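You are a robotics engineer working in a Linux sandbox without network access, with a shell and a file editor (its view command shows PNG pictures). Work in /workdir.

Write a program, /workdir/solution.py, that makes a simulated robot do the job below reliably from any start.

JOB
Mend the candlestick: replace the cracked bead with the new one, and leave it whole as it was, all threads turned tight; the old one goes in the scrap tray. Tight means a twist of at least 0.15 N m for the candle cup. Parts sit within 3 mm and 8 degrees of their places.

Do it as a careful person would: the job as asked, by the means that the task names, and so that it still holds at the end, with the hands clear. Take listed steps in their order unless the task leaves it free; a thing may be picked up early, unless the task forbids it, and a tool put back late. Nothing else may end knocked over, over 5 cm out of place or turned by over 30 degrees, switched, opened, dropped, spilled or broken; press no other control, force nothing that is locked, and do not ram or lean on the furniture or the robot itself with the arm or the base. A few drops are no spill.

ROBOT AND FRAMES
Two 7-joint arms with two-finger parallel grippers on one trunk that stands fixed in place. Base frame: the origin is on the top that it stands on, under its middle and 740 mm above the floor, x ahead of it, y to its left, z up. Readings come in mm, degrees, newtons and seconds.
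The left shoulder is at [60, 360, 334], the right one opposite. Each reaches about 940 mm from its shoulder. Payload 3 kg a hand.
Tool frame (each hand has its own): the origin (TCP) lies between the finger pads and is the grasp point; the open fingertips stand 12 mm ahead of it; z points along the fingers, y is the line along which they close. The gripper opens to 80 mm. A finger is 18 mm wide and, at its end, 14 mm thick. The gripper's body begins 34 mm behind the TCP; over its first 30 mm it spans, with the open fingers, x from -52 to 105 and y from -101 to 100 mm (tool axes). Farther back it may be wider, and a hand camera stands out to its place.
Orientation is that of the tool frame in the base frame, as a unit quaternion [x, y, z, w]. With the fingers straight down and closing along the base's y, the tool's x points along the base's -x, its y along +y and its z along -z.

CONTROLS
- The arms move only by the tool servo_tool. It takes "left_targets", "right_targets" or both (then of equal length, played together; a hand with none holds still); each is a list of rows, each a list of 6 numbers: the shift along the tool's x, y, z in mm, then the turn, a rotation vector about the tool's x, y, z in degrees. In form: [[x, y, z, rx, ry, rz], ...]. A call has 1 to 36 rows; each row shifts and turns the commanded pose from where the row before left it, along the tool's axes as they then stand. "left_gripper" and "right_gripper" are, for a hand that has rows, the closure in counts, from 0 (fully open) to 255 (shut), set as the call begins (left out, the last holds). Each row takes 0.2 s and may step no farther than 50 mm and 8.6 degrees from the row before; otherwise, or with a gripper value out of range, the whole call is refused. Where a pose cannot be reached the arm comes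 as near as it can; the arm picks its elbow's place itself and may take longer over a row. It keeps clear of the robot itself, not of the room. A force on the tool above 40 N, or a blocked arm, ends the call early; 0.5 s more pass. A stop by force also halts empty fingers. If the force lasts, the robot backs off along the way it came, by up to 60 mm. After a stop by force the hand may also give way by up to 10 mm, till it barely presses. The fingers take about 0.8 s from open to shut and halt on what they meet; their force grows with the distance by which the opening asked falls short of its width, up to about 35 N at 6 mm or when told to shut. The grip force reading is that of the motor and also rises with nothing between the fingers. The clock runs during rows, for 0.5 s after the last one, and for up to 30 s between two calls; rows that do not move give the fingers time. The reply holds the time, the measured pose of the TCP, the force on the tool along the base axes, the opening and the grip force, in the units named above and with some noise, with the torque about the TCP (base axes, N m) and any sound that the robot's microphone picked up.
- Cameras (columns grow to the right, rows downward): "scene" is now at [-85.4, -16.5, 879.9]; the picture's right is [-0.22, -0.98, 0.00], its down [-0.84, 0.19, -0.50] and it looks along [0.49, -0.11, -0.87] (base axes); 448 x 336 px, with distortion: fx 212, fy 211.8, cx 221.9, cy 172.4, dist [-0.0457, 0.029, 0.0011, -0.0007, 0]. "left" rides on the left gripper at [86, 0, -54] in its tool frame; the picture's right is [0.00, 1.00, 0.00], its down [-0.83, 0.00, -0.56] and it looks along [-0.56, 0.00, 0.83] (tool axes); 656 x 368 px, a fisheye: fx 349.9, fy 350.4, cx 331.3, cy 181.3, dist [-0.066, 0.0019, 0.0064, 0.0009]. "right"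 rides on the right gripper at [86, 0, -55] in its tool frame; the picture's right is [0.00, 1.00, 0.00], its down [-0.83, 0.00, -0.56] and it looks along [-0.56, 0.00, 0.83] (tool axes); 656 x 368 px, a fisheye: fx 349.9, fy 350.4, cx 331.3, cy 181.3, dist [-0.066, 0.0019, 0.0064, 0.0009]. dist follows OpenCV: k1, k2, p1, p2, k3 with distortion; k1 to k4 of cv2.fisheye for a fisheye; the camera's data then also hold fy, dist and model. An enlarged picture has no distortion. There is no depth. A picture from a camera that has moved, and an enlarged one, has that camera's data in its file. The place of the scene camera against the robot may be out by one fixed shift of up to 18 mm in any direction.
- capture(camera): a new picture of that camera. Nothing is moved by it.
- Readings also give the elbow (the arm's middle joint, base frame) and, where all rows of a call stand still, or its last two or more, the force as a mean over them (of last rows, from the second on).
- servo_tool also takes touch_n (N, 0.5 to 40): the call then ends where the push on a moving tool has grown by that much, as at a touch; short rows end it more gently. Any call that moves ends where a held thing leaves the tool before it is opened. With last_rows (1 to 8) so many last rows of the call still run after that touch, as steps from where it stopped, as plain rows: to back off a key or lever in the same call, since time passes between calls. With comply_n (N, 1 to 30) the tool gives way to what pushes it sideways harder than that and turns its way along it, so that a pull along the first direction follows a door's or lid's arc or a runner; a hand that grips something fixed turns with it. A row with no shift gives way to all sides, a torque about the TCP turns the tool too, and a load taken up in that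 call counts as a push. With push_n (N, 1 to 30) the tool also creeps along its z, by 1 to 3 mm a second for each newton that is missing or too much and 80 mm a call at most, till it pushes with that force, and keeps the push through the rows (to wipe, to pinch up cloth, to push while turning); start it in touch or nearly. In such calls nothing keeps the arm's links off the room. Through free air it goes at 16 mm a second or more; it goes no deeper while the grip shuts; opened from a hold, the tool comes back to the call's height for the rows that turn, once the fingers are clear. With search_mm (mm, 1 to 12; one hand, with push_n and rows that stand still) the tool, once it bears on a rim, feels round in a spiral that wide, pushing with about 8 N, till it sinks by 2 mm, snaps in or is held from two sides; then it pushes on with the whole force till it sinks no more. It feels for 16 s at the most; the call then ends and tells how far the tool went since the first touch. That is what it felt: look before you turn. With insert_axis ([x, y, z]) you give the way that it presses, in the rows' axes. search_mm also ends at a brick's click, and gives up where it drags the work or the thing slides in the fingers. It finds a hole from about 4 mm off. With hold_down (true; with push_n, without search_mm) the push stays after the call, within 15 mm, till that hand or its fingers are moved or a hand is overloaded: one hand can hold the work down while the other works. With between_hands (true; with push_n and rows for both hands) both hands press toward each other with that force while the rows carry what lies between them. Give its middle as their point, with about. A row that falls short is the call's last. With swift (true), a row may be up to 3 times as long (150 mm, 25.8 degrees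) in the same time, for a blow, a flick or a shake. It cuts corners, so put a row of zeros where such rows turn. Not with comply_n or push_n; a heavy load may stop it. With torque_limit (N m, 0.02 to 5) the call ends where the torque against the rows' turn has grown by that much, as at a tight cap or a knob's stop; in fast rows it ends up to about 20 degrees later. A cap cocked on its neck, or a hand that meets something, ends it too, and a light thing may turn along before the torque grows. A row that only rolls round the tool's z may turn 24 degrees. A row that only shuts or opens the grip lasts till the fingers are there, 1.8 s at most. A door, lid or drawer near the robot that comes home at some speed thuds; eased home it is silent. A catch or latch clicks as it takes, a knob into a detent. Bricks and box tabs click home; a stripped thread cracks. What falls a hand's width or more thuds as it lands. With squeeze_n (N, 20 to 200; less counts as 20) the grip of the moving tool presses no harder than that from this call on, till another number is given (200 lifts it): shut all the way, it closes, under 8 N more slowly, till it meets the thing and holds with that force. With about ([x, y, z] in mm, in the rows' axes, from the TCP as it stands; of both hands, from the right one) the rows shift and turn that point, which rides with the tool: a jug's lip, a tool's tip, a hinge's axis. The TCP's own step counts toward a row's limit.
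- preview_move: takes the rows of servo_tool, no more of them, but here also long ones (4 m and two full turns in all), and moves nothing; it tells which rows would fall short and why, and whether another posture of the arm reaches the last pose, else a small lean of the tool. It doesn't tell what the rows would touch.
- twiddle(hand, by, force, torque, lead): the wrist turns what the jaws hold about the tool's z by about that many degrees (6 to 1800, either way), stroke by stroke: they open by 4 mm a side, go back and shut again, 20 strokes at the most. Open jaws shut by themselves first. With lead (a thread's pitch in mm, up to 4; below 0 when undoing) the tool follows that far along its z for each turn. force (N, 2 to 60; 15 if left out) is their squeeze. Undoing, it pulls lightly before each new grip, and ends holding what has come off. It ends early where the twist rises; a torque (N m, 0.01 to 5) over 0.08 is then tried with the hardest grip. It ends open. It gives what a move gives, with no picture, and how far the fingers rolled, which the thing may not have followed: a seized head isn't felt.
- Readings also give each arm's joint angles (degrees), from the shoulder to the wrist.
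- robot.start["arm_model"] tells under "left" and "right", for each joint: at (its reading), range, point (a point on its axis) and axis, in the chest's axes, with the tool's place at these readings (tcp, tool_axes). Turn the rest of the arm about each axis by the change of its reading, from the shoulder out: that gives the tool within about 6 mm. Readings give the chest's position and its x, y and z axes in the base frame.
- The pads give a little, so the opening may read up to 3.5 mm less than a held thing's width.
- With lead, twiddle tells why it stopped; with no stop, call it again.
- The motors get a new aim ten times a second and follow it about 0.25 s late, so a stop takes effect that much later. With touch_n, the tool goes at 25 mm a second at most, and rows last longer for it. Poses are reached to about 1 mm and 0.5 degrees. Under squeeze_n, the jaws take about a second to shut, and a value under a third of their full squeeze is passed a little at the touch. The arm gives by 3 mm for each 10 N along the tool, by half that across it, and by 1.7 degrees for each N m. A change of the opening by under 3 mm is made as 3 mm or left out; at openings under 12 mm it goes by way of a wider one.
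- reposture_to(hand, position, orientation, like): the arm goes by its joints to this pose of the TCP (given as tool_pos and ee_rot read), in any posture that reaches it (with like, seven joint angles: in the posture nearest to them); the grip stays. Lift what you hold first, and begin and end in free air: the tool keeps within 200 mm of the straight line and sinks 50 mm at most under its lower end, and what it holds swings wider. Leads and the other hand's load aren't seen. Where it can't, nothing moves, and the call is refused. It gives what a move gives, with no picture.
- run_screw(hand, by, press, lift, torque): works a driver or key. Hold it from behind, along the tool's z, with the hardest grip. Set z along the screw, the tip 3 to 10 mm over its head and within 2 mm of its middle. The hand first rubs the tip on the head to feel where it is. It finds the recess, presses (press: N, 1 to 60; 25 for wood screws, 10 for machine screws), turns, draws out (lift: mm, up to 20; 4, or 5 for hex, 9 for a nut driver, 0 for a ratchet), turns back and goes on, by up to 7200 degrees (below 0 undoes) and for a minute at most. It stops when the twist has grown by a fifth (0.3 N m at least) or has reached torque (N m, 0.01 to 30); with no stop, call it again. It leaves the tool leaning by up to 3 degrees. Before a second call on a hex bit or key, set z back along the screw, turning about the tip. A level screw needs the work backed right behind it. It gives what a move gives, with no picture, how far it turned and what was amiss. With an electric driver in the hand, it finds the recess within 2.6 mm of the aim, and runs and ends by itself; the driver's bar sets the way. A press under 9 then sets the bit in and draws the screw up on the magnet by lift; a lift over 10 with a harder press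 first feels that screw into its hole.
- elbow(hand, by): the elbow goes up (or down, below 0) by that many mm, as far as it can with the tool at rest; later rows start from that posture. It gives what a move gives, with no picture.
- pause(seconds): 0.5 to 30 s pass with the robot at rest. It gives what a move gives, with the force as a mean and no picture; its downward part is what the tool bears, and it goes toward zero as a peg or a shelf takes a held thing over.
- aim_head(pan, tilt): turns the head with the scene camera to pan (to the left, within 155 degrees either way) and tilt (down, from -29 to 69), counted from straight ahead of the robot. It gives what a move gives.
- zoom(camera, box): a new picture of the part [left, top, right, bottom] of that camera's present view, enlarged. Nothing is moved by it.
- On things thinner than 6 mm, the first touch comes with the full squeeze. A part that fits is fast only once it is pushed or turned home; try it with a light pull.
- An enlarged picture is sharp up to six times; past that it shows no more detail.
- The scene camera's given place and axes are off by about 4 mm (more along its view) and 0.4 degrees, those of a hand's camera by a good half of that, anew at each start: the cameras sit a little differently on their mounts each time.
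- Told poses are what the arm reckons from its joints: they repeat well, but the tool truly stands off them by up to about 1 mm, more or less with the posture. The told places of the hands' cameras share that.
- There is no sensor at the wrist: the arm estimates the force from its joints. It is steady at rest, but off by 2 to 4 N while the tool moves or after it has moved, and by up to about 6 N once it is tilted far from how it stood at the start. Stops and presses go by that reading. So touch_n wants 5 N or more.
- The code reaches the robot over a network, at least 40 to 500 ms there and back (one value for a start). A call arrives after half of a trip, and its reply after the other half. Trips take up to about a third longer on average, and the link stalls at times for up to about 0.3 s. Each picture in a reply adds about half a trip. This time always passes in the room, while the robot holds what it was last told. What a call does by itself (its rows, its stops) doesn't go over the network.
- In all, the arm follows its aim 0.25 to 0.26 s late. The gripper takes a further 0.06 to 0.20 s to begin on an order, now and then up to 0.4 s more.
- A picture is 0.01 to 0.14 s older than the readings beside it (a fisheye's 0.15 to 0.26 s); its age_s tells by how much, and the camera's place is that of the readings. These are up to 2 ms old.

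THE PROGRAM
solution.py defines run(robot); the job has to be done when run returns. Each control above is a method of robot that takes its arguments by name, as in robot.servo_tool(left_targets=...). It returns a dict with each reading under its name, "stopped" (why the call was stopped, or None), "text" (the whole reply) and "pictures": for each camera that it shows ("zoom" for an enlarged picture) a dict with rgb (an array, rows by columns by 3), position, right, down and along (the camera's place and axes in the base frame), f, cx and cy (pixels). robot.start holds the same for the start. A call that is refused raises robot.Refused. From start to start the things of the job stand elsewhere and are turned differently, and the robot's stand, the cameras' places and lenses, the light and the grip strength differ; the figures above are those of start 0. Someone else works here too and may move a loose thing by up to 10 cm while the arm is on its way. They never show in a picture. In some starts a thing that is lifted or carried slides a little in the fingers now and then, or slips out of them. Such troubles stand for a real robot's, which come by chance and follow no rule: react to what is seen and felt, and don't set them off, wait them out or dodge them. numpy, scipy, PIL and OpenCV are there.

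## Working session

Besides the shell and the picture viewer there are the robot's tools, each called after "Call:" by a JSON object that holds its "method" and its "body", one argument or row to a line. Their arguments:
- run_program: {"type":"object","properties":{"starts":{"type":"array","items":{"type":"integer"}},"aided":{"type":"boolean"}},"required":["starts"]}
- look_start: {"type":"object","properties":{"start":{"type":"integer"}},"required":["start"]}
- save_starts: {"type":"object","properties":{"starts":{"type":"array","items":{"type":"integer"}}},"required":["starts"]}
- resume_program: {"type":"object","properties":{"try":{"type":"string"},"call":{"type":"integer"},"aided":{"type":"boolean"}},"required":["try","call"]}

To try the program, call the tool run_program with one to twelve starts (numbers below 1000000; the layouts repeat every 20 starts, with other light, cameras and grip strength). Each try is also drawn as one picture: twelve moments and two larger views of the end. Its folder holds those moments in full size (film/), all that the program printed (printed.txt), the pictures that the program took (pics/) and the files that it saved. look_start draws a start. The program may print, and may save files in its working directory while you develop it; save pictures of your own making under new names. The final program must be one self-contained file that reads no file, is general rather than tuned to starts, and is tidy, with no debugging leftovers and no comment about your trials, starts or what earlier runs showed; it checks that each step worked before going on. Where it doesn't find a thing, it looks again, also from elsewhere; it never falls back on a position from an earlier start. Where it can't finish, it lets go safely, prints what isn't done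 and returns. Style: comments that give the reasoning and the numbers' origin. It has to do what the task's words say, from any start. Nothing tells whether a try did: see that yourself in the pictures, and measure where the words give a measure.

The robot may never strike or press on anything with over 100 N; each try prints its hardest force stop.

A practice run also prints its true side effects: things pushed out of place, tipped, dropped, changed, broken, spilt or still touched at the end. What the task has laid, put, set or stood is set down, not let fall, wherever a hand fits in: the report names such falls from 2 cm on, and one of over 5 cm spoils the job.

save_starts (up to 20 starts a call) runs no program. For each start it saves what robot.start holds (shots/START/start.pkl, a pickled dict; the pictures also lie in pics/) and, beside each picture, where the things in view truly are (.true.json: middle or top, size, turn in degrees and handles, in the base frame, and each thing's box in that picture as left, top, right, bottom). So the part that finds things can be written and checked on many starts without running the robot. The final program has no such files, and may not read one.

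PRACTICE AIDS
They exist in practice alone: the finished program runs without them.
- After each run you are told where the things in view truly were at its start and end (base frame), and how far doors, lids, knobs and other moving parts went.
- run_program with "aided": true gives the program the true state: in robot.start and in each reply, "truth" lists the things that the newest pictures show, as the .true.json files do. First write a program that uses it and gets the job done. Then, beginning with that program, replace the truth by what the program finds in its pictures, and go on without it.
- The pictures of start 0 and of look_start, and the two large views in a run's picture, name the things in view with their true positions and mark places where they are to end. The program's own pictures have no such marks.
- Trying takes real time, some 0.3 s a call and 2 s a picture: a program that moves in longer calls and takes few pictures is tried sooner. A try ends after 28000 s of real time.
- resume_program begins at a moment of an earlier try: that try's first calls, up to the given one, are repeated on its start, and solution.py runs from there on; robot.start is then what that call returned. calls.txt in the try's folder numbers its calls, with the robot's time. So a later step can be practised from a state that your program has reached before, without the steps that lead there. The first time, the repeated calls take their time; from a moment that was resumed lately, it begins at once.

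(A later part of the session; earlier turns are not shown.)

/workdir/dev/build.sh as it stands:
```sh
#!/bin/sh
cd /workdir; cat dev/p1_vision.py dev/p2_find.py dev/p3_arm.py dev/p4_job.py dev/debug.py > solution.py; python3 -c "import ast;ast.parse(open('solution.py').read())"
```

```bash
cd /workdir && cat dev/p1_vision.py dev/p2_find.py
```

```text
import cv2
import numpy as np
from scipy.optimize import least_squares
from scipy.spatial.transform import Rotation

UP = np.array([0.0, 0.0, 1.0])


def unit(v):
    v = np.asarray(v, float)
    return v / np.linalg.norm(v, axis=-1, keepdims=True)


def turn(rotvec_degrees):
    return Rotation.from_rotvec(rotvec_degrees, degrees=True).as_matrix()


def angle(a, b):
    return np.degrees(np.arccos(np.clip(unit(a) @ unit(b), -1, 1)))


def frame_about(axis):
    """Some right-handed frame whose z is the given axis."""
    x = unit(np.cross(axis, [0, 1, 0] if abs(axis[1]) < 0.9 else [1, 0, 0]))
    return np.column_stack([x, np.cross(axis, x), axis])


def ball(radius, half_height):
    """Profile of a sphere that is cut flat at both ends."""
    lat = np.linspace(-1, 1, 17) * np.arcsin(half_height / radius)
    return list(zip(radius * np.cos(lat), radius * np.sin(lat)))


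class Part:
    """A turned part: its colour class and its profile, (radius, height) from below."""

    def __init__(self, name, colour, profile):
        self.name, self.colour = name, colour
        self.profile = np.array(profile, float)
        self.radius, self.half = self.profile.max(axis=0)

    def rings(self, centre, axis):
        phi = np.radians(np.arange(0, 360, 10))
        circle = np.stack([np.cos(phi), np.sin(phi), 0 * phi], 1)
        local = self.profile[:, :1, None] * circle + self.profile[:, 1:, None] * UP
        return centre + local @ frame_about(axis).T

    def limb(self, eye):
        """Points and outward normals of the outline seen from eye, all in the part's frame."""
        corner = np.vstack([[0, self.profile[0, 1]], self.profile, [0, self.profile[-1, 1]]])
        side = np.diff(corner, axis=0)
        normal = unit(side[:, ::-1] * [1, -1])
        rho, bearing = np.hypot(eye[0], eye[1]) + 1e-6, np.arctan2(eye[1], eye[0])
        # A face is turned to the eye where slope * cos(phi) > level.
        slope = normal[:, 0] * rho
        level = (normal * corner[:-1]).sum(1) - normal[:, 1] * eye[2]
        points, normals = [], []

        def spun(rz, phi):
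            return np.stack(np.broadcast_arrays(rz[..., 0] * np.cos(phi + bearing),
                                                rz[..., 0] * np.sin(phi + bearing), rz[..., 1]), -1)

        for i in range(1, len(side)):
            if abs(level[i]) < abs(slope[i]):  # the two straight flanks of a cone or cylinder
                count = int(np.linalg.norm(side[i])) + 1
                along = corner[i] + side[i] * (np.arange(count)[:, None] + 0.5) / count
                for phi in np.array([-1, 1]) * np.arccos(level[i] / slope[i]):
                    points.append(spun(along, phi))
                    normals.append(np.tile(spun(normal[i], phi), (count, 1)))
            if side[i - 1, 0] * side[i, 1] > side[i - 1, 1] * side[i, 0]:  # arcs of a convex edge
                phi = np.linspace(-np.pi, np.pi, int(5 * corner[i, 0]) + 8, endpoint=False)
                before, after = (slope[k] * np.cos(phi) - level[k] for k in (i - 1, i))
                on = before * after < 0
                mix = np.abs(after[on, None]) * normal[i - 1] + np.abs(before[on, None]) * normal[i]
                points.append(spun(corner[i], phi[on]))
                normals.append(spun(unit(mix), phi[on]))
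        return np.vstack(points), np.vstack(normals)


# Profiles in mm as the outlines measure in the hand camera. Heights count from the middle
# of a part, those of the foot from the table.
FOOT = Part("foot", "gold", [(42, 0), (42, 3.8), (14, 12), (11, 24)])
TEAL = Part("teal bead", "teal", ball(19.7, 17))
RED = Part("red bead", "red", ball(18.4, 16))
YELLOW = Part("yellow bead", "gold", [(7.5, -12), (16.9, -0.9), (16.9, 0.9), (7.5, 12)])
CUP = Part("cup", "gold", [(11.6, -19), (11.6, -7), (20.9, -4), (20.9, -2), (13.2, -2), (13.2, 19)])
SEAT = {TEAL: 41.0, RED: 90.0, YELLOW: 118.0, CUP: 149.0}  # height of each middle on the whole candlestick
ROD_TOP = 139.0
TRAY = (130.0, 110.0, 22.0)  # length, width and height of either tray
TRAY_FLOOR = 4.0


class View:
    """A picture, its camera model and its colour maps."""

    def __init__(self, picture, wood=None, mount=np.zeros(6)):
        self.picture = picture
        self.remount(mount)
        self.rgb = cv2.GaussianBlur(picture["rgb"].astype(np.float32), (0, 0), 0.8)
        self.size = self.rgb.shape[:2]
        self.wood = self.table_colour() if wood is None else wood
        # Colours are taken against the table top, which removes the camera's cast; the
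        # added 10 keeps the grain of dark pixels from reading as colour.
        log = np.log(self.rgb + 10) - np.log(self.wood + 10)
        self.warm, self.golden = log[..., 0] - log[..., 1], log[..., 1] - log[..., 2]
        self.masks = {"red": (self.warm > 0.4) & (self.golden < 0.25),
                      "teal": self.warm < -0.5,
                      "gold": self.golden > 0.35}

    def remount(self, mount):
        """Corrects the told camera pose by a shift (mm) and a turn (degrees) in its own axes."""
        told = np.column_stack([self.picture[k] for k in ("right", "down", "along")])
        self.eye = self.picture["position"] + told @ mount[:3]
        self.axes = told @ turn(mount[3:])

    def table_colour(self):
        x, y = np.meshgrid(np.arange(120, 420, 6), np.arange(-300, 300, 6))
        uv = self.project(np.stack([x, y, 0 * x], -1).reshape(-1, 3))
        u, v = uv[self.shows(uv)].astype(int).T
        return np.median(self.rgb[v, u], axis=0)

    def distort(self, local):
        pic = self.picture
        x, y, z = np.moveaxis(local, -1, 0)
        if pic.get("model") == "fisheye":
            r = np.hypot(x, y) + 1e-9
            t = np.minimum(np.arctan2(r, z), 1.6)
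            scale = t * np.polyval([*pic["dist"][::-1], 1], t * t) / r
            x, y = x * scale, y * scale
        else:
            x, y = x / z, y / z
            if "dist" in pic:
                k1, k2, p1, p2, k3 = pic["dist"]
                r2 = x * x + y * y
                scale = np.polyval([k3, k2, k1, 1], r2)
                x, y = (x * scale + 2 * p1 * x * y + p2 * (r2 + 2 * x * x),
                        y * scale + 2 * p2 * x * y + p1 * (r2 + 2 * y * y))
        return np.stack([pic["cx"] + pic["f"] * x, pic["cy"] + pic.get("fy", pic["f"]) * y], -1)

    def project(self, points):
        return self.distort((np.asarray(points, float) - self.eye) @ self.axes)

    def shows(self, uv, border=2):
        return ((uv >= border) & (uv < np.array(self.size[::-1]) - 1 - border)).all(-1)

    def on_level(self, uv, z):
        """Where the ray through a pixel meets the level z."""
        fit = least_squares(lambda xy: self.distort(np.array([*xy, 1.0])) - uv, [0.0, 0.0])
        ray = self.axes @ [*fit.x, 1.0]
        return self.eye + ray * (z - self.eye[2]) / min(ray[2], -1e-3)

    def sample(self, image, uv):
        uv = uv.astype(np.float32)
        return cv2.remap(image.astype(np.float32), uv[..., 0], uv[..., 1], cv2.INTER_LINEAR,
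                         borderMode=cv2.BORDER_REPLICATE)

    def silhouette(self, part, centre, axis=UP):
        rings = np.round(16 * self.project(part.rings(centre, axis))).astype(np.int32)
        mask = np.zeros(self.size, np.uint8)
        for low, high in zip(rings, rings[1:]):
            cv2.fillConvexPoly(mask, cv2.convexHull(np.vstack([low, high])), 1, shift=4)
        return mask > 0

    def edges(self, part, centre, axis, reach):
        """Looks up to reach mm across the expected outline for the edge of the part's colour.

        Returns the outline points that have such an edge (part's frame), the edge pixels,
        their normals and the share of the outline in view that they make up.
        """
        frame = frame_about(axis)
        local, outward = part.limb((self.eye - centre) @ frame)
        points = centre + local @ frame.T
        uv = self.project(points)
        normal = self.project(points + outward @ frame.T) - uv
        scale = np.median(np.linalg.norm(normal, axis=1))
        normal = unit(normal)
        outer = self.sample(self.silhouette(part, centre, axis), (uv + 2.5 * normal)[None])[0] < 0.5
        keep = outer & self.shows(uv, 4)
        local, uv, normal = local[keep], uv[keep], normal[keep]
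        if len(uv) == 0:
            return local, uv, normal, 0.0
        steps = np.arange(-int(2 * reach * scale) - 7, int(2 * reach * scale) + 8) / 2
        line = uv[:, None] + steps[:, None] * normal[:, None]
        # The edge is placed on a difference of channels, which is nil on wood in light and
        # shade alike and, being linear, falls fastest on the true outline despite blur.
        plus, minus = {"red": (0, 1), "teal": (1, 0), "gold": (1, 2)}[part.colour]
        rgb = self.sample(self.rgb, line) / self.wood
        level = rgb[..., plus] - rgb[..., minus]
        fall = level[:, 3:-5] - level[:, 5:-3]
        member = self.sample(self.masks[part.colour], line) > 0.5
        steps = steps[4:-4]
        score = fall * (member[:, :-8] & ~member[:, 8:]) / (1 + (steps / steps[-1]) ** 2)
        best = np.clip(score.argmax(1), 2, len(steps) - 3)
        rows = np.arange(len(uv))
        found = score[rows, best] > 0.01
        near = best[:, None] + np.arange(-2, 3)
        weight = np.maximum(fall[rows[:, None], near], 1e-6) ** 3
        shift = (weight * steps[near]).sum(1) / weight.sum(1)
        return local[found], (uv + shift[:, None] * normal)[found], normal[found], found.mean()


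def fit_outlines(scene, spread, reaches=(8, 4, 2, 1)):
    """Fits parameters, starting from nought, so that outlines lie on their edges.

    scene(x) lists (view, part, centre, axis); spread is how far each parameter may be off.
    Returns the parameters and, for each entry, the share of its outline that matched.
    """
    x = np.zeros(len(spread))
    for reach in reaches:
        matches = [view.edges(part, centre, axis, reach) for view, part, centre, axis in scene(x)]
        frames = [frame_about(axis) for *_, axis in scene(x)]

        def misses(x):
            out = []
            for (view, _, centre, axis), frame, (local, uv, normal, _) in zip(scene(x), frames, matches):
                frame = turn(np.degrees(np.cross(frame[:, 2], axis))) @ frame
                out.append(((view.project(centre + local @ frame.T) - uv) * normal).sum(1))
            return out

        def cost(x):
            miss = np.concatenate(misses(x))
            # Cauchy's loss: cracks, highlights and things in front give stray edges.
            width = 0.6 * reach
            return np.append(np.sign(miss) * width * np.sqrt(np.log1p((miss / width) ** 2)), 2 * x / spread)

        x = least_squares(cost, x, x_scale=spread, max_nfev=15).x
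    shares = [match[3] * np.mean(np.abs(miss) < 1.2) if len(miss) else 0.0
              for match, miss in zip(matches, misses(x))]
    return x, shares


def flat(offset):
    return np.linalg.norm(np.asarray(offset)[..., :2], axis=-1)


def blobs(view, mask, z, least, most):
    """Patches of mask on the table whose size, at height z, is that of a disc of a radius
    between least and most. Returns (place, patch) for each, the largest first."""
    count, labels, stats, middles = cv2.connectedComponentsWithStats(mask.astype(np.uint8))
    found = []
    for i in sorted(range(1, count), key=lambda i: -stats[i, cv2.CC_STAT_AREA])[:12]:
        place = view.on_level(middles[i], z)
        radius = np.sqrt(stats[i, cv2.CC_STAT_AREA] / np.pi) * np.linalg.norm(place - view.eye) / view.picture["f"]
        if least < radius < most and -50 < place[0] < 620 and -560 < place[1] < 480:
            found.append((place, labels == i))
    return found


def level_map(view, z, step, box=(60, 640, -560, 480)):
    """The picture redrawn as a map of the level z: the points, their pixels, which are in view."""
    x, y = np.meshgrid(np.arange(box[0], box[1], step), np.arange(box[2], box[3], step), indexing="ij")
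    points = np.stack([x, y, 0 * x + z], -1).astype(float)
    uv = view.project(points)
    return points, uv, view.shows(uv)


def table_edge(view):
    """The x of the table's front edge, where the pale top gives way to the darker floor."""
    points, uv, _ = level_map(view, 0, 4, (340, 680, -300, 300))
    profile = np.median(view.sample(view.rgb[..., 2], uv), axis=1)
    return points[np.argmax(profile[:-4] - profile[4:]) + 2, 0, 0]


def find_tray(view, dark, near=None, hidden=None):
    """The dark (scrap) or white (spares) tray, as (middle, yaw), or None.

    Both are greyer than the wood. A rectangle of their size, with a band of table around
    it, is slid and turned over a map of the level of their rims.
    """
    step = 4
    points, uv, seen = level_map(view, TRAY[2], step)
    light = view.rgb.sum(-1)
    light /= np.median(light[np.abs(view.warm) + np.abs(view.golden) < 0.12])
    grey = (view.warm + view.golden < -0.13) & (view.warm > -0.4)
    vote = 2 * view.sample(grey & (light < 0.72 if dark else light > 0.72), uv) - 1
    if hidden is not None:
        seen &= view.sample(hidden, uv) < 0.5
    vote *= seen
    x, y = np.meshgrid(*[np.arange(-108, 109, step)] * 2, indexing="ij")
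    best = (0.0, None)
    for yaw in range(0, 180, 6):
        c, s = np.cos(np.radians(yaw)), np.sin(np.radians(yaw))
        out = np.maximum(np.abs(c * x + s * y) - TRAY[0] / 2, np.abs(c * y - s * x) - TRAY[1] / 2)
        inside, band = out < 0, (out >= 0) & (out < 20)
        kernel = (inside / inside.sum() - band / band.sum()).astype(np.float32) / 2
        score = cv2.filter2D(vote, -1, kernel, borderType=cv2.BORDER_CONSTANT)
        if near is not None:
            score *= flat(points - near) < 170
        at = np.unravel_index(score.argmax(), score.shape)
        if score[at] > best[0]:
            best = (score[at], (points[at] * [1, 1, 0], yaw))
    return best[1] if best[0] > 0.5 else None


def tray_gap(tray, points):
    """Level distance from a tray's rim, below nought inside."""
    local = np.abs((points - tray[0]) @ turn(tray[1] * UP))
    return np.maximum(local[..., 0] - TRAY[0] / 2, local[..., 1] - TRAY[1] / 2)


def find_bore(view, part, centre):
    """The way that a bead's bore faces: where a dark disc lies in a lighter ring on the bead.

    Returns the axis, on the camera's side, and the contrast (log of the ratio of light).
    """
    u, v = np.meshgrid(*[np.arange(-80, 81, 1.5)] * 2)
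    swing = np.stack([u, v, 0 * u], -1)[np.hypot(u, v) <= 80]
    frames = frame_about(unit(view.eye - centre)) @ turn(swing)
    phi = np.radians(np.arange(0, 360, 30))
    rings = np.vstack([np.stack([r * np.cos(phi), r * np.sin(phi), 0 * phi + part.half], 1)
                       for r in (1.5, 3.2, 5.2, 6.5)])
    uv = view.project(centre + np.einsum("nij,kj->nki", frames, rings))
    light = np.log(view.sample(view.rgb[..., 0], uv) + 10)
    own = view.sample(view.masks[part.colour], uv[:, 24:]).mean(1)
    contrast = (light[:, 24:].mean(1) - light[:, :24].mean(1)) * own * view.shows(uv).all(1)
    return frames[contrast.argmax(), :, 2], contrast.max()
```

```bash
cd /workdir && cat dev/p3_arm.py dev/debug.py
```

```text
STILL = [0.0] * 6
PALM = 34.0  # the gripper's body begins this far behind the TCP


class Unfinished(Exception):
    """A step could not be done."""


def facing(yaw, tilt=0.0):
    """Fingers down and closing level; a tilt below nought lifts the camera's side."""
    return turn(yaw * UP) @ turn([0, -tilt, 0]) @ np.diag([-1.0, 1.0, -1.0])


def yaw_of(rotation):
    return np.degrees(np.arctan2(-rotation[0, 1], rotation[1, 1]))


def rotvec(rotation):
    return Rotation.from_matrix(rotation).as_rotvec(degrees=True)


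def hand_points(opening):
    """Points on the fingers, body, camera and wrist in the tool frame, for clearance checks."""
    def box(xs, ys, zs):
        return np.array([[x, y, z] for x in xs for y in ys for z in zs], float)

    tips, roots = opening / 2 + np.array([0, 7, 14]), opening / 2 + np.array([14, 28])
    return np.vstack([box((-9, 0, 9), [*tips, *-tips], (12, -8)), box((-10, 10), [*roots, *-roots], (-22,)),
                      box((-32, 0, 32), np.linspace(-101, 101, 13), (-PALM, -65, -100)),
                      box((-52,), (-22, 0, 22), (-54, -95)), box((60, 85, 105), (-16, 16), (-38, -70)),
                      box((-50, 0, 50), (-50, 0, 50), (-110, -160))])


class Arm:
    """One arm: its readings, its reach and its moves."""

    def __init__(self, robot, side):
        self.robot, self.side = robot, side
        self.reading = dict(robot.start)
        self.model = {k: np.array(v) for k, v in robot.start["arm_model"][side].items()}
        self.chest = np.array(robot.start["chest position"])
        self.shoulder = self.chest + self.model["point"][0]

    def call(self, name, **given):
        reply = getattr(self.robot, name)(**given)
        self.reading.update(reply)
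        return reply

    def read(self, name):
        return np.array(self.reading[f"{self.side}_{name}"], float)

    @property
    def position(self):
        return self.read("tool_pos")

    @property
    def rotation(self):
        return Rotation.from_quat(self.read("ee_rot")).as_matrix()

    @property
    def width(self):
        return float(self.read("gripper_width"))

    def bearing(self, point):
        return np.degrees(np.arctan2(point[1] - self.shoulder[1], point[0] - self.shoulder[0]))

    def heading(self, point, rotation):
        """The tool's yaw against the line from the shoulder. It is about the last joint's
        angle, so it is wrapped opposite the middle of that joint's range."""
        return (yaw_of(rotation) - self.bearing(point) + 225) % 360 - 225

    def joint_room(self, point, rotation):
        """Degrees to the nearest joint limit at a pose with the elbow up; below nought out of reach."""
        model = self.model
        joints = np.array([-self.bearing(point), 15, 0, 115, 0, 50, self.heading(point, rotation)])
        for _ in range(25):
            swing, shift, axes, pivots = np.eye(3), np.zeros(3), [], []
            for axis, pivot, change in zip(model["axis"], model["point"], joints - model["at"]):
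                axes.append(swing @ axis)
                pivots.append(swing @ pivot + shift)
                step = turn(axes[-1] * change)
                swing, shift = step @ swing, step @ (shift - pivots[-1]) + pivots[-1]
            tcp = swing @ model["tcp"] + shift
            # 5 mm weigh as much as a degree, which is so at 300 mm from a joint.
            miss = np.append((point - self.chest - tcp) / 5, rotvec(rotation @ (swing @ model["tool_axes"].T).T))
            if np.linalg.norm(miss) < 0.2:
                room = np.minimum(joints - model["range"][:, 0], model["range"][:, 1] - joints)
                return min(room.min(), joints[3] - 35)  # the arm is stretched straight at 27 degrees
            rates = np.hstack([np.radians(np.cross(axes, tcp - np.array(pivots))) / 5, axes]).T
            joints += np.clip(rates.T @ np.linalg.solve(rates @ rates.T + 0.003 * np.eye(6), miss), -20, 20)
        return -30 - np.linalg.norm(miss)

    def play(self, rows, opening=None, **options):
        """Runs rows, 36 to a call. Returns why they were cut short, or None."""
        if opening is not None:
            options[f"{self.side}_gripper"] = int(np.clip(round(255 * (1 - opening / 80)), 0, 255))
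        rows = np.asarray(rows, float).tolist()
        for first in range(0, len(rows), 36):
            reply = self.call("servo_tool", **{f"{self.side}_targets": rows[first:first + 36]}, **options)
            if reply["stopped"]:
                return reply["stopped"]
        return None

    def rows_through(self, stops, pace):
        """Rows along straight lines. Yaw and lean change apart, so that what is held stays
        upright and the last joint never has to pass its stop."""
        point, rotation, rows = self.position, self.rotation, []
        for goal, aim in stops:
            yaws = [self.bearing(p) + self.heading(p, r) for p, r in ((point, rotation), (goal, aim))]
            lean = turn(-yaws[0] * UP) @ rotation
            change = rotvec(lean.T @ turn(-yaws[1] * UP) @ aim)
            degrees = np.hypot(yaws[1] - yaws[0], np.linalg.norm(change))
            count = int(max(np.linalg.norm(goal - point) / pace, degrees / 8)) + 1
            step = (goal - point) / count
            for share in np.arange(1, count + 1) / count:
                then = turn((yaws[0] + share * (yaws[1] - yaws[0])) * UP) @ lean @ turn(share * change)
                rows.append([*(step @ rotation), *rotvec(rotation.T @ then)])
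                rotation = then
            point = goal
        return rows

    def move(self, *stops, pace=40, **options):
        """Moves through (point, rotation) stops at pace mm a row. The still row at the end
        lets the arm, which follows 0.25 s late, come to rest before it is read."""
        return self.play(self.rows_through(stops, pace) + [STILL], **options)

    def settle(self, point, rotation):
        """Takes out the millimetre or so by which a move misses."""
        for _ in range(3):
            if np.linalg.norm(point - self.position) < 0.45 and np.linalg.norm(rotvec(self.rotation.T @ rotation)) < 0.3:
                break
            self.move((point, rotation), pace=10)

    def roll_rows(self, degrees, pace=23.5):
        """Rows about the tool's own axis; above nought is clockwise from above."""
        count = int(abs(degrees) / pace) + 1
        return [[0, 0, 0, 0, 0, degrees / count]] * count

    def roll_to(self, heading, **options):
        return self.play(self.roll_rows(self.heading(self.position, self.rotation) - heading) + [STILL], **options)

    def grip(self, opening):
        return self.play([STILL], opening=opening)

    def twist(self):
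        """The torque about the upright, as the mean of four readings: each has 0.05 N m of noise."""
        return np.mean([self.call("pause", seconds=0.5)[f"{self.side}_torque"][2] for _ in range(4)])


# ---- debug harness (not part of the final program) ----
import time as _time
_LAST = {}
def _fmt(v):
    if isinstance(v, (np.ndarray, list, tuple)):
        return "[" + " ".join(_fmt(x) for x in v) + "]"
    if isinstance(v, (float, np.floating)):
        return f"{v:.2f}"
    return str(v)
def log(*a):
    t = ""
    if "truth" in _LAST:
        T = {x["name"]: x for x in _LAST["truth"] if "centre" in x}
        t = " ||" + "".join(f" {k}{[int(v) for v in T[n]['centre']]}y{T[n]['yaw']:.0f}" + (f"t{T[n]['tilt']}" if T[n]["tilt"] else "")
                            for k, n in (("F", "candlestick foot"), ("C", "candle cup"), ("Y", "large yellow bead"), ("K", "cracked bead"), ("N", "new bead")) if n in T).replace(" ", " ").replace(", ", ",")
    with open("log.txt", "a") as f:
        f.write(f"{_LAST.get('n', 0)} {_LAST.get('time_s', 0)} " + " ".join(_fmt(x) for x in a) + t + "\n")
class _Spy:
    def __init__(self, robot):
        self._r, self.start, self.Refused = robot, robot.start, robot.Refused
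    def __getattr__(self, name):
        def call(**given):
            reply = getattr(self._r, name)(**given)
            _LAST.update(reply); _LAST["n"] = _LAST.get("n", 0) + 1
            odd = [l[:160] for l in reply["text"].split("\n") if any(w in l for w in ("heard", "out of reach", "short by", "left the tool", "passed its limit", "blocked"))]
            if odd: log("!!", name, odd, reply.get("left_joint angles"))
            return reply
        return call
_run = run
def run(robot):
    _run(_Spy(robot))
    print("cpu", round(_time.process_time(), 1))
```

```bash
cd /workdir && cat dev/p4_job.py
```

```text
TRAVEL = 195.0  # TCP height at which the fingers pass over the cup, and a held cup over the rod
AHEAD = {CUP: 12.0, YELLOW: 1.0, RED: 6.0}  # how far a part's middle lies beyond the TCP in the grip
WIDTH = {CUP: 27.2, YELLOW: 32.0, RED: 37.5}  # what the opening reads on it
HEADINGS = range(-180, 91, 15)
STROKE = (-180.0, 90.0)  # headings between which the wrist turns the cup, 29 degrees inside its stops


class Slipped(Exception):
    """The held part has left the fingers."""


class Job:
    def __init__(self, robot):
        self.robot = robot
        self.arm = Arm(robot, "left")
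        self.mount = np.zeros(6)
        self.wood = None
        self.stick = self.scrap = self.spares = self.edge = None
        self.loose = {}
        self.held = None
        start = robot.start["pictures"]["left"]
        axes = np.column_stack([start[k] for k in ("right", "down", "along")])
        self.tool_in_camera = ((self.arm.position - start["position"]) @ axes, axes.T @ self.arm.rotation)

    # Looking

    def look(self):
        view = View(self.arm.call("capture", camera="left")["pictures"]["left"], self.wood, self.mount)
        if self.wood is None:
            self.wood = view.wood
        return view

    def tool_pose(self, view):
        axes = np.column_stack([view.picture[k] for k in ("right", "down", "along")])
        return view.picture["position"] + axes @ self.tool_in_camera[0], axes @ self.tool_in_camera[1]

    def overview(self):
        """The table from the head, enlarged: plainly, a bead is only eight pixels wide."""
        whole = View(self.arm.call("capture", camera="scene")["pictures"]["scene"])
        uv = whole.project([[x, y, 0] for x in (60, 560) for y in (-520, 400)])
        box = np.clip([*uv.min(0), *uv.max(0)], 0, np.tile(whole.size[::-1], 2))
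        return View(self.arm.call("zoom", camera="scene", box=box.round().tolist())["pictures"]["zoom"], whole.wood)

    def survey(self):
        whole = View(self.robot.start["pictures"]["scene"])
        self.edge = table_edge(whole)
        view = self.overview()
        self.scrap, self.spares = find_tray(view, True), find_tray(view, False)
        self.stick = blobs(view, view.masks["teal"], SEAT[TEAL], 6, 25)[0][0] * [1, 1, 0]
        self.loose["new"] = [p for p, _ in blobs(view, view.masks["red"], 20, 12, 26) if flat(p - self.stick) > 60][0]

    def see_stick(self, view):
        """Measures where the foot stands; returns whether it was seen."""
        guesses = [(self.stick, (4, 2, 1))] + [(place * [1, 1, 0], (20, 10, 4, 2, 1))
                                               for place, _ in blobs(view, view.masks["teal"], SEAT[TEAL], 6, 28)]
        for guess, reaches in guesses:
            x, shares = fit_outlines(lambda x: [(view, FOOT, guess + [*x, 0], UP)], np.array([30.0, 30.0]), reaches)
            if shares[0] > 0.4:
                self.stick = guess + [*x, 0]
                return True
        return False

    def hover(self, rotation=None):
        """Brings the hand over the candlestick, wherever that now stands. Returns the view."""
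        for _ in range(4):
            aim = rotation if rotation is not None else self.plan(self.stick + TRAVEL * UP, on_rod=True)
            self.travel(self.stick + TRAVEL * UP, aim)
            view, before = self.look(), self.stick
            if not self.see_stick(view):
                raise Unfinished("the candlestick was not found")
            if flat(self.stick - before) < 10:
                return view
        raise Unfinished("the candlestick does not stay in place")

    def calibrate(self):
        """Finds how the hand camera really sits from views of the foot and cup all round."""
        views = []
        self.hover(facing(self.arm.bearing(self.stick) + 60))
        for heading in (60, -60, STROKE[0]):
            self.arm.roll_to(heading)
            views.append(self.look())
            self.see_stick(views[-1])
        self.arm.move((self.stick + (SEAT[CUP] + AHEAD[CUP]) * UP, facing(yaw_of(self.arm.rotation))), pace=15, opening=60)
        views.append(self.look())

        def scene(x):
            foot = self.stick + [*x[6:], 0]
            for view in views:
                view.remount(x[:6])
            return [(view, part, foot + z * UP, UP) for view in views for part, z in ((FOOT, 0), (CUP, SEAT[CUP]))]

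        x, shares = fit_outlines(scene, np.array([3, 3, 4, 0.3, 0.3, 0.3, 10, 10]))
        self.mount, self.stick = x[:6], self.stick + [*x[6:], 0]
        log("mount", x, shares)

    def on_rod(self, view, part, around=None, spread=3.0):
        """The height of a part's middle on the rod, or None if it isn't near its seat."""
        guess = self.stick + (SEAT[part] if around is None else around) * UP
        x, shares = fit_outlines(lambda x: [(view, part, guess + x, UP)], np.array([0.15, 0.15, spread]), (5, 2, 1))
        log("on_rod", part.name, guess[2] + x[2], x, shares)
        return guess[2] + x[2] if shares[0] > 0.25 else None

    def measure(self, view, part, centre, axis, spread):
        """Refines a part's middle and axis; spread (mm) is how far the middle may be off
        along the columns of a frame. Returns them and the share of the outline that matched."""
        frame = frame_about(axis)
        lean = 0.15 if part is not RED else 0.001
        x, shares = fit_outlines(lambda x: [(view, part, centre + spread @ x[:3], unit(frame @ [x[3], x[4], 1]))],
                                 np.array([1, 1, 1, lean, lean]), (10, 5, 2, 1))
        centre, axis = centre + spread @ x[:3], unit(frame @ [x[3], x[4], 1])
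        if part is RED:  # a ball's outline tells nothing of its axis
            bore, contrast = find_bore(view, part, centre)
            if contrast > 0.3:
                axis = bore
            x, shares = fit_outlines(lambda x: [(view, part, centre + spread @ x, axis)], np.ones(3), (2, 1))
            centre = centre + spread @ x
        return centre, axis, shares[0]

    def see_held(self, view):
        """Measures anew how the held part sits in the tool frame."""
        part, centre, axis = self.held
        point, rotation = self.tool_pose(view)
        centre, axis, share = self.measure(view, part, point + rotation @ centre, rotation @ axis,
                                           rotation @ np.diag([6, 1, 6]))
        self.held = (part, (centre - point) @ rotation, axis @ rotation)
        log("held", part.name, self.held[1], np.degrees(self.held[2][:2]), share)
        if share < 0.3:
            raise Unfinished(f"the {part.name} was not seen in the fingers")

    # Planning and moving

    def clearance(self, point, rotation, opening, on_rod, but):
        points = point + hand_points(opening) @ rotation.T
        # The robot's own feet and the head's mast, then what stands on the table: (place, radius, top).
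        posts = [(self.arm.shoulder, 110, 400), (self.arm.shoulder * [1, -1, 1], 110, 400), (np.zeros(3), 50, 900)]
        posts += [(place, 22, 40) for name, place in self.loose.items() if name != but]
        if not on_rod:
            posts += [(self.stick, 22, 170), (self.stick, 42, 12)]
        gaps = [np.maximum(flat(points - place) - radius, points[:, 2] - top) for place, radius, top in posts]
        gaps += [np.maximum(np.abs(tray_gap(tray, points) + 2) - 3, points[:, 2] - TRAY[2])
                 for tray in (self.scrap, self.spares) if tray]
        return np.min(gaps)

    def plan(self, middle, ahead=0.0, tilts=(0,), opening=60, on_rod=False, but=None):
        """The tool's rotation for working with the point middle ahead of the TCP: room for the
        hand counts most, then room in the joints, then a short way from where it is now."""
        now = self.arm.heading(self.arm.position, self.arm.rotation)
        options = []
        for rank, tilt in enumerate(tilts):
            for heading in HEADINGS:
                rotation = facing(self.arm.bearing(middle) + heading, tilt)
                point = middle - ahead * rotation[:, 2]
                gap = self.clearance(point, rotation, opening, on_rod, but)
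                options.append((4 * min(gap, 12) - 0.04 * abs(heading - now) - 12 * rank, point, rotation))
        best = (-np.inf, None)
        for score, point, rotation in sorted(options, key=lambda option: -option[0]):
            if score + 22 <= best[0]:
                break
            room = min(self.arm.joint_room(p, rotation) for p in (point, np.append(point[:2], TRAVEL)))
            score += min(room, 22) - 100 * (room < 4)
            if score > best[0]:
                best = (score, rotation)
        log("plan", middle, best[0], self.arm.heading(middle, best[1]), angle(best[1][:, 2], -UP))
        return best[1]

    def checked(self, stopped):
        """After a move: is the part still in the fingers, and did the hand run free?"""
        if self.held and (abs(self.arm.width - WIDTH[self.held[0]]) > 6 or "left the tool" in (stopped or "")):
            raise Slipped(stopped)
        if stopped:
            raise Unfinished(stopped)

    def travel(self, point, rotation, **options):
        """Goes up, over everything, and down to a pose."""
        here = self.arm.position
        stops = [(point, rotation)]
        if flat(point - here) > 12 or np.linalg.norm(rotvec(self.arm.rotation.T @ rotation)) > 10:
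            stops = [(np.append(point[:2], max(point[2], TRAVEL)), rotation)] + stops * int(point[2] < TRAVEL)
            if here[2] < TRAVEL - 3:
                stops.insert(0, (np.append(here[:2], TRAVEL), self.arm.rotation))
        self.checked(self.arm.move(*stops, pace=28 if self.held else 42, **options))

    def clasp(self, part, middle, axis=UP):
        self.arm.grip(0)
        log("clasp", part.name, self.arm.width)
        if abs(self.arm.width - WIDTH[part]) > 3:
            self.arm.grip(60)
            return False
        self.held = (part, (middle - self.arm.position) @ self.arm.rotation, axis @ self.arm.rotation)
        return True

    def release(self, opening):
        self.held = None
        self.arm.grip(opening)

    def rise(self, height=TRAVEL, pace=30):
        self.checked(self.arm.move((np.append(self.arm.position[:2], height), self.arm.rotation), pace=pace))

    def free_spot(self):
        x, y = np.meshgrid(np.arange(130, self.edge - 70, 10), np.arange(-300, 280, 10))
        spots = np.stack([x, y, 0 * x], -1).reshape(-1, 3).astype(float)
        reach = flat(spots - self.arm.shoulder)
        room = [flat(spots - self.stick) - 145, reach - 360, 660 - reach, flat(spots) - 160,
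                flat(spots - self.arm.shoulder * [1, -1, 1]) - 220]
        room += [tray_gap(tray, spots) - 65 for tray in (self.scrap, self.spares) if tray]
        room += [flat(spots - place) - 100 for place in self.loose.values()]
        score = np.minimum(np.min(room, axis=0), 5) - 0.03 * flat(spots - self.stick) + 0.04 * np.minimum(self.edge - spots[:, 0], 200)
        return spots[score.argmax()]

    # Steps

    def lower(self, middle, rotation):
        """Lowers the held part until it bears, with its middle at about the given point."""
        point = middle - rotation @ self.held[1]
        self.travel(point + 9 * UP, rotation)
        stopped = self.arm.move((point - 7 * UP, rotation), pace=3, touch_n=6)
        log("lowered", self.arm.position - point, stopped and stopped[:60])

    def park(self, name):
        part = self.held[0]
        middle = self.free_spot() + part.half * UP
        self.lower(middle, self.plan(middle, AHEAD[part]))
        self.release(58)
        self.loose[name] = middle
        self.rise()

    def take_cup(self, heading, height):
        """Grips the cup on the rod with the wrist at a heading. Returns the cup's height."""
        self.arm.roll_to(heading, opening=48)
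        view = self.look()
        if not self.see_stick(view):
            raise Unfinished("the foot was lost from view")
        height = self.on_rod(view, CUP, height)
        self.arm.settle(self.stick + (height + AHEAD[CUP]) * UP, facing(self.arm.bearing(self.stick) + heading))
        if not self.clasp(CUP, self.stick + height * UP):
            raise Unfinished("the cup could not be gripped")
        return height

    def unscrew(self):
        height = self.seat = self.take_cup(STROKE[0], SEAT[CUP])
        for stroke in range(16):
            span = STROKE[1] - STROKE[0]
            if stroke == 0:
                rows = [[0, 0, 2.5, 0, 0, 0]] * 2 + self.arm.roll_rows(-40, 8) + [[0, 0, -3.5, 0, 0, 0]] + self.arm.roll_rows(40 - span)
            else:
                rows = [[0, 0, 1.5, 0, 0, 0]] + self.arm.roll_rows(-span)
            self.checked(self.arm.play(rows + [[0, 0, -2.25, 0, 0, 0]]))
            if height + 0.75 > self.seat + 5.5:
                before = self.arm.position[2]
                self.checked(self.arm.play([[0, 0, -1, 0, 0, 0]] * 3 + [STILL] * 3))
                log("pull", self.arm.position[2] - before, self.arm.read("mean force"))
                if self.arm.position[2] - before > 2.3:
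                    self.rise(TRAVEL, pace=8)
                    view = self.look()
                    log("foot stayed", self.see_stick(view))
                    self.see_held(view)
                    return
                self.checked(self.arm.play([[0, 0, 3, 0, 0, 0]]))
            self.release(48)
            height = self.take_cup(STROKE[0], height + 0.75)
        raise Unfinished("the cup does not come off")

    def take_off(self, part):
        view = self.hover()
        height = self.on_rod(view, part)
        tilt, ahead = (-50, 4.0) if part is RED else (0, AHEAD[part])
        middle = self.stick + SEAT[part] * UP
        rotation = self.plan(middle, ahead, (tilt,), on_rod=True)
        point = middle - ahead * rotation[:, 2]
        self.travel(point + 60 * UP, rotation, opening=62)
        log("stick", self.see_stick(self.look()), self.stick - middle)
        self.checked(self.arm.move((point, rotation), pace=15))
        self.arm.settle(point, rotation)
        if not self.clasp(part, middle):
            raise Unfinished(f"the {part.name} could not be gripped")
        self.rise(ROD_TOP + part.half + 30, pace=10)
        view = self.look()
        log("foot stayed", self.see_stick(view))
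        self.see_held(view)

    def discard(self):
        middle = self.scrap[0] + (TRAY_FLOOR + 18) * UP
        rotation = self.plan(middle, 4, (-35,), opening=52)
        self.travel(middle * [1, 1, 0] + TRAVEL * UP + 40 * unit(rotation[:, 2] * [-1, -1, 0]), rotation)
        view = self.look()
        self.scrap = find_tray(view, True, self.scrap[0])
        log("scrap", self.scrap)
        middle = self.scrap[0] + (TRAY_FLOOR + 18) * UP
        self.lower(middle, self.plan(middle, 4, (-35,), opening=52))
        self.release(52)
        self.loose["cracked"] = middle
        self.rise()
        self.look()

    def pick(self, name, part):
        middle = self.loose[name]
        rotation = self.plan(middle, AHEAD[part], (0, 15), but=name)
        for height in (TRAVEL, middle[2] + 75):
            self.travel(np.append(middle[:2], height), rotation, opening=60)
            view = self.look()
            seen = min(blobs(view, view.masks[part.colour], middle[2], 10, 30), key=lambda blob: flat(blob[0] - middle))[0]
            middle, axis, share = self.measure(view, part, seen, UP, np.diag([10, 10, 1.0]))
            log("pick", name, middle, np.degrees(axis[:2]), share)
        middle[2] = self.loose[name][2]
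        point = middle - AHEAD[part] * rotation[:, 2]
        self.checked(self.arm.move((point, rotation), pace=20))
        self.arm.settle(point, rotation)
        if not self.clasp(part, middle):
            raise Unfinished(f"the {part.name} could not be gripped")
        del self.loose[name]

    def upright(self, rotation):
        """The rotation, leaned so that the held part's axis is plumb."""
        axis = rotation @ self.held[2]
        return turn(unit(np.cross(axis, UP) + 1e-12) * angle(axis, UP)) @ rotation

    def put_on(self, heading=None):
        part = self.held[0]
        above = (ROD_TOP + part.half + 5) * UP
        tilt = -np.degrees(np.arctan2(self.held[2][0], -self.held[2][2]))
        rotation = self.plan(self.stick + above, AHEAD[part], (tilt,), on_rod=True) if heading is None else facing(self.arm.bearing(self.stick) + heading, tilt)
        for attempt in range(4):
            for extra in (20, 0):
                self.travel(self.stick + above + extra * UP - rotation @ self.held[1], rotation)
                view = self.look()
                log("stick", self.see_stick(view), self.stick)
                self.see_held(view)
                rotation = self.upright(rotation)
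            self.arm.settle(self.stick + above - rotation @ self.held[1], rotation)
            goal = self.stick + (SEAT[part] - 3) * UP - rotation @ self.held[1]
            goal[2] = max(goal[2], ROD_TOP - PALM + 2.5)
            stopped = self.arm.move((goal, rotation), pace=4, touch_n=6)
            height = (self.arm.position + self.arm.rotation @ self.held[1])[2]
            log("put_on", height, self.arm.position - goal, self.arm.read("wrist_force"), stopped and stopped[:60])
            if height < ROD_TOP + part.half - 2:
                return height
        raise Unfinished(f"the {part.name} would not go on the rod")

    def screw_down(self, height):
        span = STROKE[1] - STROKE[0]
        for stroke in range(16):
            left = 360 * (height - self.seat) - 120
            if left > 40:
                by = min(span, left)
                rows = self.arm.roll_rows(by)
                rows = [[0, 0, 1.5, 0, 0, 0]] + rows[:len(rows) // 2] + [[0, 0, by / 360, 0, 0, 0]] + rows[len(rows) // 2:]
                self.checked(self.arm.play(rows + [[0, 0, -1.5, 0, 0, 0]]))
                log("down", by, self.arm.read("torque")[2])
                height -= by / 360
                self.release(48)
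            else:
                self.arm.play([STILL] * 4, push_n=25)
                stopped = self.arm.play(self.arm.roll_rows(span - 1, 7.5), push_n=25, torque_limit=0.33)
                log("turned", STROKE[1] - self.arm.heading(self.arm.position, self.arm.rotation), stopped and stopped[:80])
                twist = self.arm.twist()
                self.release(48)
                twist -= self.arm.twist()
                log("twist", twist)
                if twist > 0.28:
                    return
            height = self.take_cup(STROKE[1], height)
        raise Unfinished("the cup is not tight")

    def mend(self):
        self.survey()
        right = Arm(self.robot, "right")
        aside = right.shoulder * [1, 1, 0] + [240, -380, 430]
        right.play(right.rows_through([(aside, facing(-60))], 48))
        self.calibrate()
        self.unscrew()
        self.park("cup")
        self.take_off(YELLOW)
        self.park("yellow")
        self.take_off(RED)
        self.discard()
        for name, part in (("new", RED), ("yellow", YELLOW)):
            self.pick(name, part)
            self.put_on()
            self.release(58)
            self.rise()
            view = self.look()
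            self.see_stick(view)
            self.on_rod(view, part)
        self.pick("cup", CUP)
        self.screw_down(self.put_on(STROKE[1]))
        self.rise(TRAVEL + 20)
        view = self.look()
        self.see_stick(view)
        self.on_rod(view, CUP)


def run(robot):
    Job(robot).mend()
```

```bash
cd /workdir && sh dev/build.sh
```

```text
(no output)
```

Call:
{"method": "run_program", "body": {
  "starts": [0],
  "aided": true
}}

```text
start 0: the program crashed; ended at 195 s after 120 calls; force stops 0; side effects: cs cracked is still touched; picture: runs/010_start0/film.png
truly, at the start (base frame, mm): candlestick foot middle [407.0, -84.0, 70.0], turned 126.0 degrees; large teal bead middle [407.0, -84.0, 41.0], turned 126.0 degrees; large cream bead middle [407.0, -84.0, 66.0], turned 126.0 degrees; new bead middle [300.0, -305.0, 20.0], turned 119.0 degrees; large yellow bead middle [407.0, -84.0, 118.0], turned 126.0 degrees; candle cup middle [407.0, -84.0, 149.0], turned 126.0 degrees; cracked bead middle [407.0, -84.0, 90.0], turned 126.0 degrees; scrap top [413.0, 116.0, 4.0], turned 129.0 degrees; scrap tray middle [413.0, 116.0, 11.0], turned 129.0 degrees
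truly, at the end (base frame, mm): candlestick foot middle [405.0, -88.0, 70.0], turned 124.0 degrees; large teal bead middle [405.0, -88.0, 41.0], turned 124.0 degrees; large cream bead middle [405.0, -88.0, 66.0], turned 124.0 degrees; new bead middle [300.0, -305.0, 20.0], turned 119.0 degrees; large yellow bead middle [260.0, -130.0, 12.0], turned 110.0 degrees; candle cup middle [290.0, 9.0, 19.0], turned 30.0 degrees; cracked bead middle [453.0, 148.0, 192.0], turned 144.0 degrees; scrap top [413.0, 116.0, 4.0], turned 129.0 degrees; scrap tray middle [413.0, 116.0, 11.0], turned 129.0 degrees
Traceback (most recent call last):
  File "solution.py", line 893, in run
    _run(_Spy(robot))
    ~~~~^^^^^^^^^^^^^
  File "solution.py", line 860, in run
    Job(robot).mend()
    ~~~~~~~~~~~~~~~^^
  File "solution.py", line 842, in mend
    self.discard()
    ~~~~~~~~~~~~^^
  File "solution.py", line 755, in discard
    middle = self.scrap[0] + (TRAY_FLOOR + 18) * UP
             ~~~~~~~~~~^^^
TypeError: 'NoneType' object is not subscriptable
```

```bash
cd /workdir && cat runs/010_start0/log.txt && ls runs/010_start0/pics | tail -30
```

```text
15 17.6 mount [1.21 1.24 3.78 -0.25 0.06 -0.04 -3.47 2.07] [0.68 0.72 0.72 0.83 0.72 0.77 0.77 0.74] || F[407,-84,70]y126 C[407,-84,149]y126 Y[407,-84,118]y126 K[407,-84,90]y126 N[300,-305,20]y119
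17 19.9 on_rod cup 148.94 [0.05 -0.01 -0.06] [0.73] || F[407,-84,70]y126 C[407,-84,149]y126 Y[407,-84,118]y126 K[407,-84,90]y126 N[300,-305,20]y119
21 25.3 clasp cup 27.30 || F[407,-84,70]y126 C[407,-84,149]y126 Y[407,-84,118]y126 K[407,-84,90]y126 N[300,-305,20]y119
25 34.8 on_rod cup 149.71 [0.03 -0.02 0.02] [0.76] || F[406,-85,70]y125 C[406,-85,150]y36 Y[406,-85,118]y125 K[406,-85,90]y125 N[300,-305,20]y119
29 40.6 clasp cup 27.30 || F[406,-85,70]y125 C[406,-85,150]y36 Y[406,-85,118]y125 K[406,-85,90]y125 N[300,-305,20]y119
33 48.8 on_rod cup 150.54 [0.03 -0.03 0.08] [0.76] || F[406,-85,70]y125 C[406,-85,150]y-54 Y[406,-85,118]y125 K[406,-85,90]y125 N[300,-305,20]y119
37 54.4 clasp cup 27.30 || F[406,-85,70]y125 C[406,-85,150]y-54 Y[406,-85,118]y125 K[406,-85,90]y125 N[300,-305,20]y119
41 62.5 on_rod cup 151.22 [0.03 -0.02 -0.07] [0.78] || F[406,-85,70]y124 C[406,-85,151]y-145 Y[406,-85,118]y124 K[406,-85,90]y124 N[300,-305,20]y119
45 67.6 clasp cup 27.20 || F[406,-85,70]y124 C[406,-86,151]y-145 Y[406,-86,118]y124 K[406,-85,90]y124 N[300,-305,20]y119
49 75.8 on_rod cup 151.86 [0.04 0.00 -0.10] [0.78] || F[406,-85,70]y124 C[406,-85,152]y125 Y[406,-85,118]y124 K[406,-85,90]y124 N[300,-305,20]y119
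52 80.4 clasp cup 27.20 || F[406,-86,70]y124 C[406,-86,152]y125 Y[406,-86,118]y124 K[406,-86,90]y124 N[300,-305,20]y119
56 88.6 on_rod cup 152.76 [-0.00 -0.04 0.15] [0.78] || F[406,-86,70]y123 C[406,-86,153]y35 Y[406,-86,118]y124 K[406,-86,90]y124 N[300,-305,20]y119
60 93.9 clasp cup 27.20 || F[405,-86,70]y123 C[405,-86,153]y35 Y[405,-86,118]y124 K[405,-86,90]y124 N[300,-305,20]y119
64 102.1 on_rod cup 153.34 [0.02 -0.02 -0.16] [0.78] || F[405,-87,70]y123 C[405,-87,153]y-56 Y[405,-87,118]y123 K[405,-86,90]y123 N[300,-305,20]y119
68 107.3 clasp cup 27.20 || F[405,-87,70]y123 C[405,-87,153]y-56 Y[405,-87,118]y123 K[405,-87,90]y123 N[300,-305,20]y119
72 115.6 on_rod cup 154.19 [0.05 -0.02 0.09] [0.78] || F[405,-87,70]y124 C[405,-87,154]y-146 Y[405,-87,118]y125 K[405,-87,90]y125 N[300,-305,20]y119
76 120.9 clasp cup 27.20 || F[405,-87,70]y124 C[405,-87,154]y-146 Y[405,-87,118]y125 K[405,-87,90]y125 N[300,-305,20]y119
78 126.5 pull 0.70 [-0.52 -0.83 -5.98] || F[405,-87,70]y124 C[405,-87,156]y124 Y[405,-87,119]y125 K[405,-87,91]y125 N[300,-305,20]y119
82 132.4 on_rod cup 155.04 [0.03 -0.02 0.10] [0.79] || F[405,-88,70]y124 C[405,-88,155]y124 Y[405,-88,118]y125 K[405,-88,90]y125 N[300,-305,20]y119
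86 137.7 clasp cup 27.20 || F[405,-88,70]y124 C[405,-88,155]y124 Y[405,-88,118]y125 K[405,-88,90]y125 N[300,-305,20]y119
88 143.2 pull 2.60 [-0.44 -0.55 0.68] || F[405,-88,70]y124 C[404,-88,158]y34 Y[405,-88,118]y125 K[405,-88,90]y125 N[300,-305,20]y119
90 144.9 foot stayed True || F[405,-88,70]y124 C[404,-88,183]y34 Y[405,-88,118]y125 K[405,-88,90]y125 N[300,-305,20]y119
90 144.9 held cup [0.49 -0.13 12.56] [1.32 -0.05] 0.69 || F[405,-88,70]y124 C[404,-88,183]y34 Y[405,-88,118]y125 K[405,-88,90]y125 N[300,-305,20]y119
90 144.9 plan [290.00 10.00 19.00] 69.99 90.00 0.00 || F[405,-88,70]y124 C[404,-88,183]y34 Y[405,-88,118]y125 K[405,-88,90]y125 N[300,-305,20]y119
92 150.7 lowered [0.06 -0.58 0.24] stopped in row 6 (left hand): the force on the tool changed  || F[405,-88,70]y124 C[290,9,19]y30 Y[405,-88,118]y125 K[405,-88,90]y125 N[300,-305,20]y119
94 154.4 plan [404.43 -87.37 195.00] 70.00 90.00 0.00 || F[405,-88,70]y124 C[290,9,19]y30 Y[405,-88,118]y125 K[405,-88,90]y125 N[300,-305,20]y119
96 156.2 on_rod yellow bead 117.47 [-0.00 -0.02 -0.53] [0.93] || F[405,-88,70]y124 C[290,9,19]y30 Y[405,-88,118]y125 K[405,-88,90]y125 N[300,-305,20]y119
96 156.2 plan [404.60 -87.31 118.00] 69.99 90.00 0.00 || F[405,-88,70]y124 C[290,9,19]y30 Y[405,-88,118]y125 K[405,-88,90]y125 N[300,-305,20]y119
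98 157.9 stick True [-0.03 -0.04 -118.00] || F[405,-88,70]y124 C[290,9,19]y30 Y[405,-88,118]y125 K[405,-88,90]y125 N[300,-305,20]y119
101 163.3 clasp yellow bead 34.30 || F[405,-88,70]y124 C[290,9,19]y30 Y[405,-87,118]y125 K[405,-88,90]y125 N[300,-305,20]y119
103 165.7 foot stayed True || F[405,-88,70]y124 C[290,9,19]y30 Y[405,-87,180]y125 K[405,-88,90]y125 N[300,-305,20]y119
103 165.7 held yellow bead [0.15 -0.13 0.82] [-0.82 -0.56] 0.85 || F[405,-88,70]y124 C[290,9,19]y30 Y[405,-87,180]y125 K[405,-88,90]y125 N[300,-305,20]y119
103 165.7 plan [260.00 -130.00 12.00] 69.99 90.00 0.00 || F[405,-88,70]y124 C[290,9,19]y30 Y[405,-87,180]y125 K[405,-88,90]y125 N[300,-305,20]y119
105 171.8 lowered [-0.09 0.02 0.08] stopped in row 5 (left hand): the force on the tool changed  || F[405,-88,70]y124 C[290,9,19]y30 Y[260,-130,12]y110 K[405,-88,90]y125 N[300,-305,20]y119
107 175.4 plan [404.61 -87.21 195.00] 70.00 90.00 0.00 || F[405,-88,70]y124 C[290,9,19]y30 Y[260,-130,12]y110 K[405,-88,90]y125 N[300,-305,20]y119
109 177.2 on_rod red bead 89.28 [0.06 -0.01 -0.72] [0.80] || F[405,-88,70]y124 C[290,9,19]y30 Y[260,-130,12]y110 K[405,-88,90]y125 N[300,-305,20]y119
109 177.2 plan [404.90 -87.24 90.00] 70.00 90.00 50.00 || F[405,-88,70]y124 C[290,9,19]y30 Y[260,-130,12]y110 K[405,-88,90]y125 N[300,-305,20]y119
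111 180.4 stick True [0.18 -0.10 -90.00] || F[405,-88,70]y124 C[290,9,19]y30 Y[260,-130,12]y110 K[405,-88,90]y125 N[300,-305,20]y119
116 188.2 clasp red bead 36.40 || F[405,-88,70]y124 C[290,9,19]y30 Y[260,-130,12]y110 K[405,-87,90]y125 N[300,-305,20]y119
118 191.2 foot stayed False || F[405,-88,70]y124 C[290,9,19]y30 Y[260,-130,12]y110 K[405,-88,183]y124 N[300,-305,20]y119
118 191.2 held red bead [-0.66 -0.12 3.85] [43.08 -0.13] 0.88 || F[405,-88,70]y124 C[290,9,19]y30 Y[260,-130,12]y110 K[405,-88,183]y124 N[300,-305,20]y119
118 191.2 plan [432.00 116.00 22.00] 69.99 90.00 35.00 || F[405,-88,70]y124 C[290,9,19]y30 Y[260,-130,12]y110 K[405,-88,183]y124 N[300,-305,20]y119
120 194.8 scrap None || F[405,-88,70]y124 C[290,9,19]y30 Y[260,-130,12]y110 K[453,148,192]y144t15 N[300,-305,20]y119
040_left.json
040_left.png
050_left.json
050_left.png
060_left.json
060_left.png
069_left.json
069_left.png
079_left.json
079_left.png
089_left.json
089_left.png
102_left.json
102_left.png
111_left.json
111_left.png
118_left.json
118_left.png
121_left.json
121_left.png
126_left.json
126_left.png
133_left.json
133_left.png
136_left.json
136_left.png
144_left.json
144_left.png
146_left.json
146_left.png
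```

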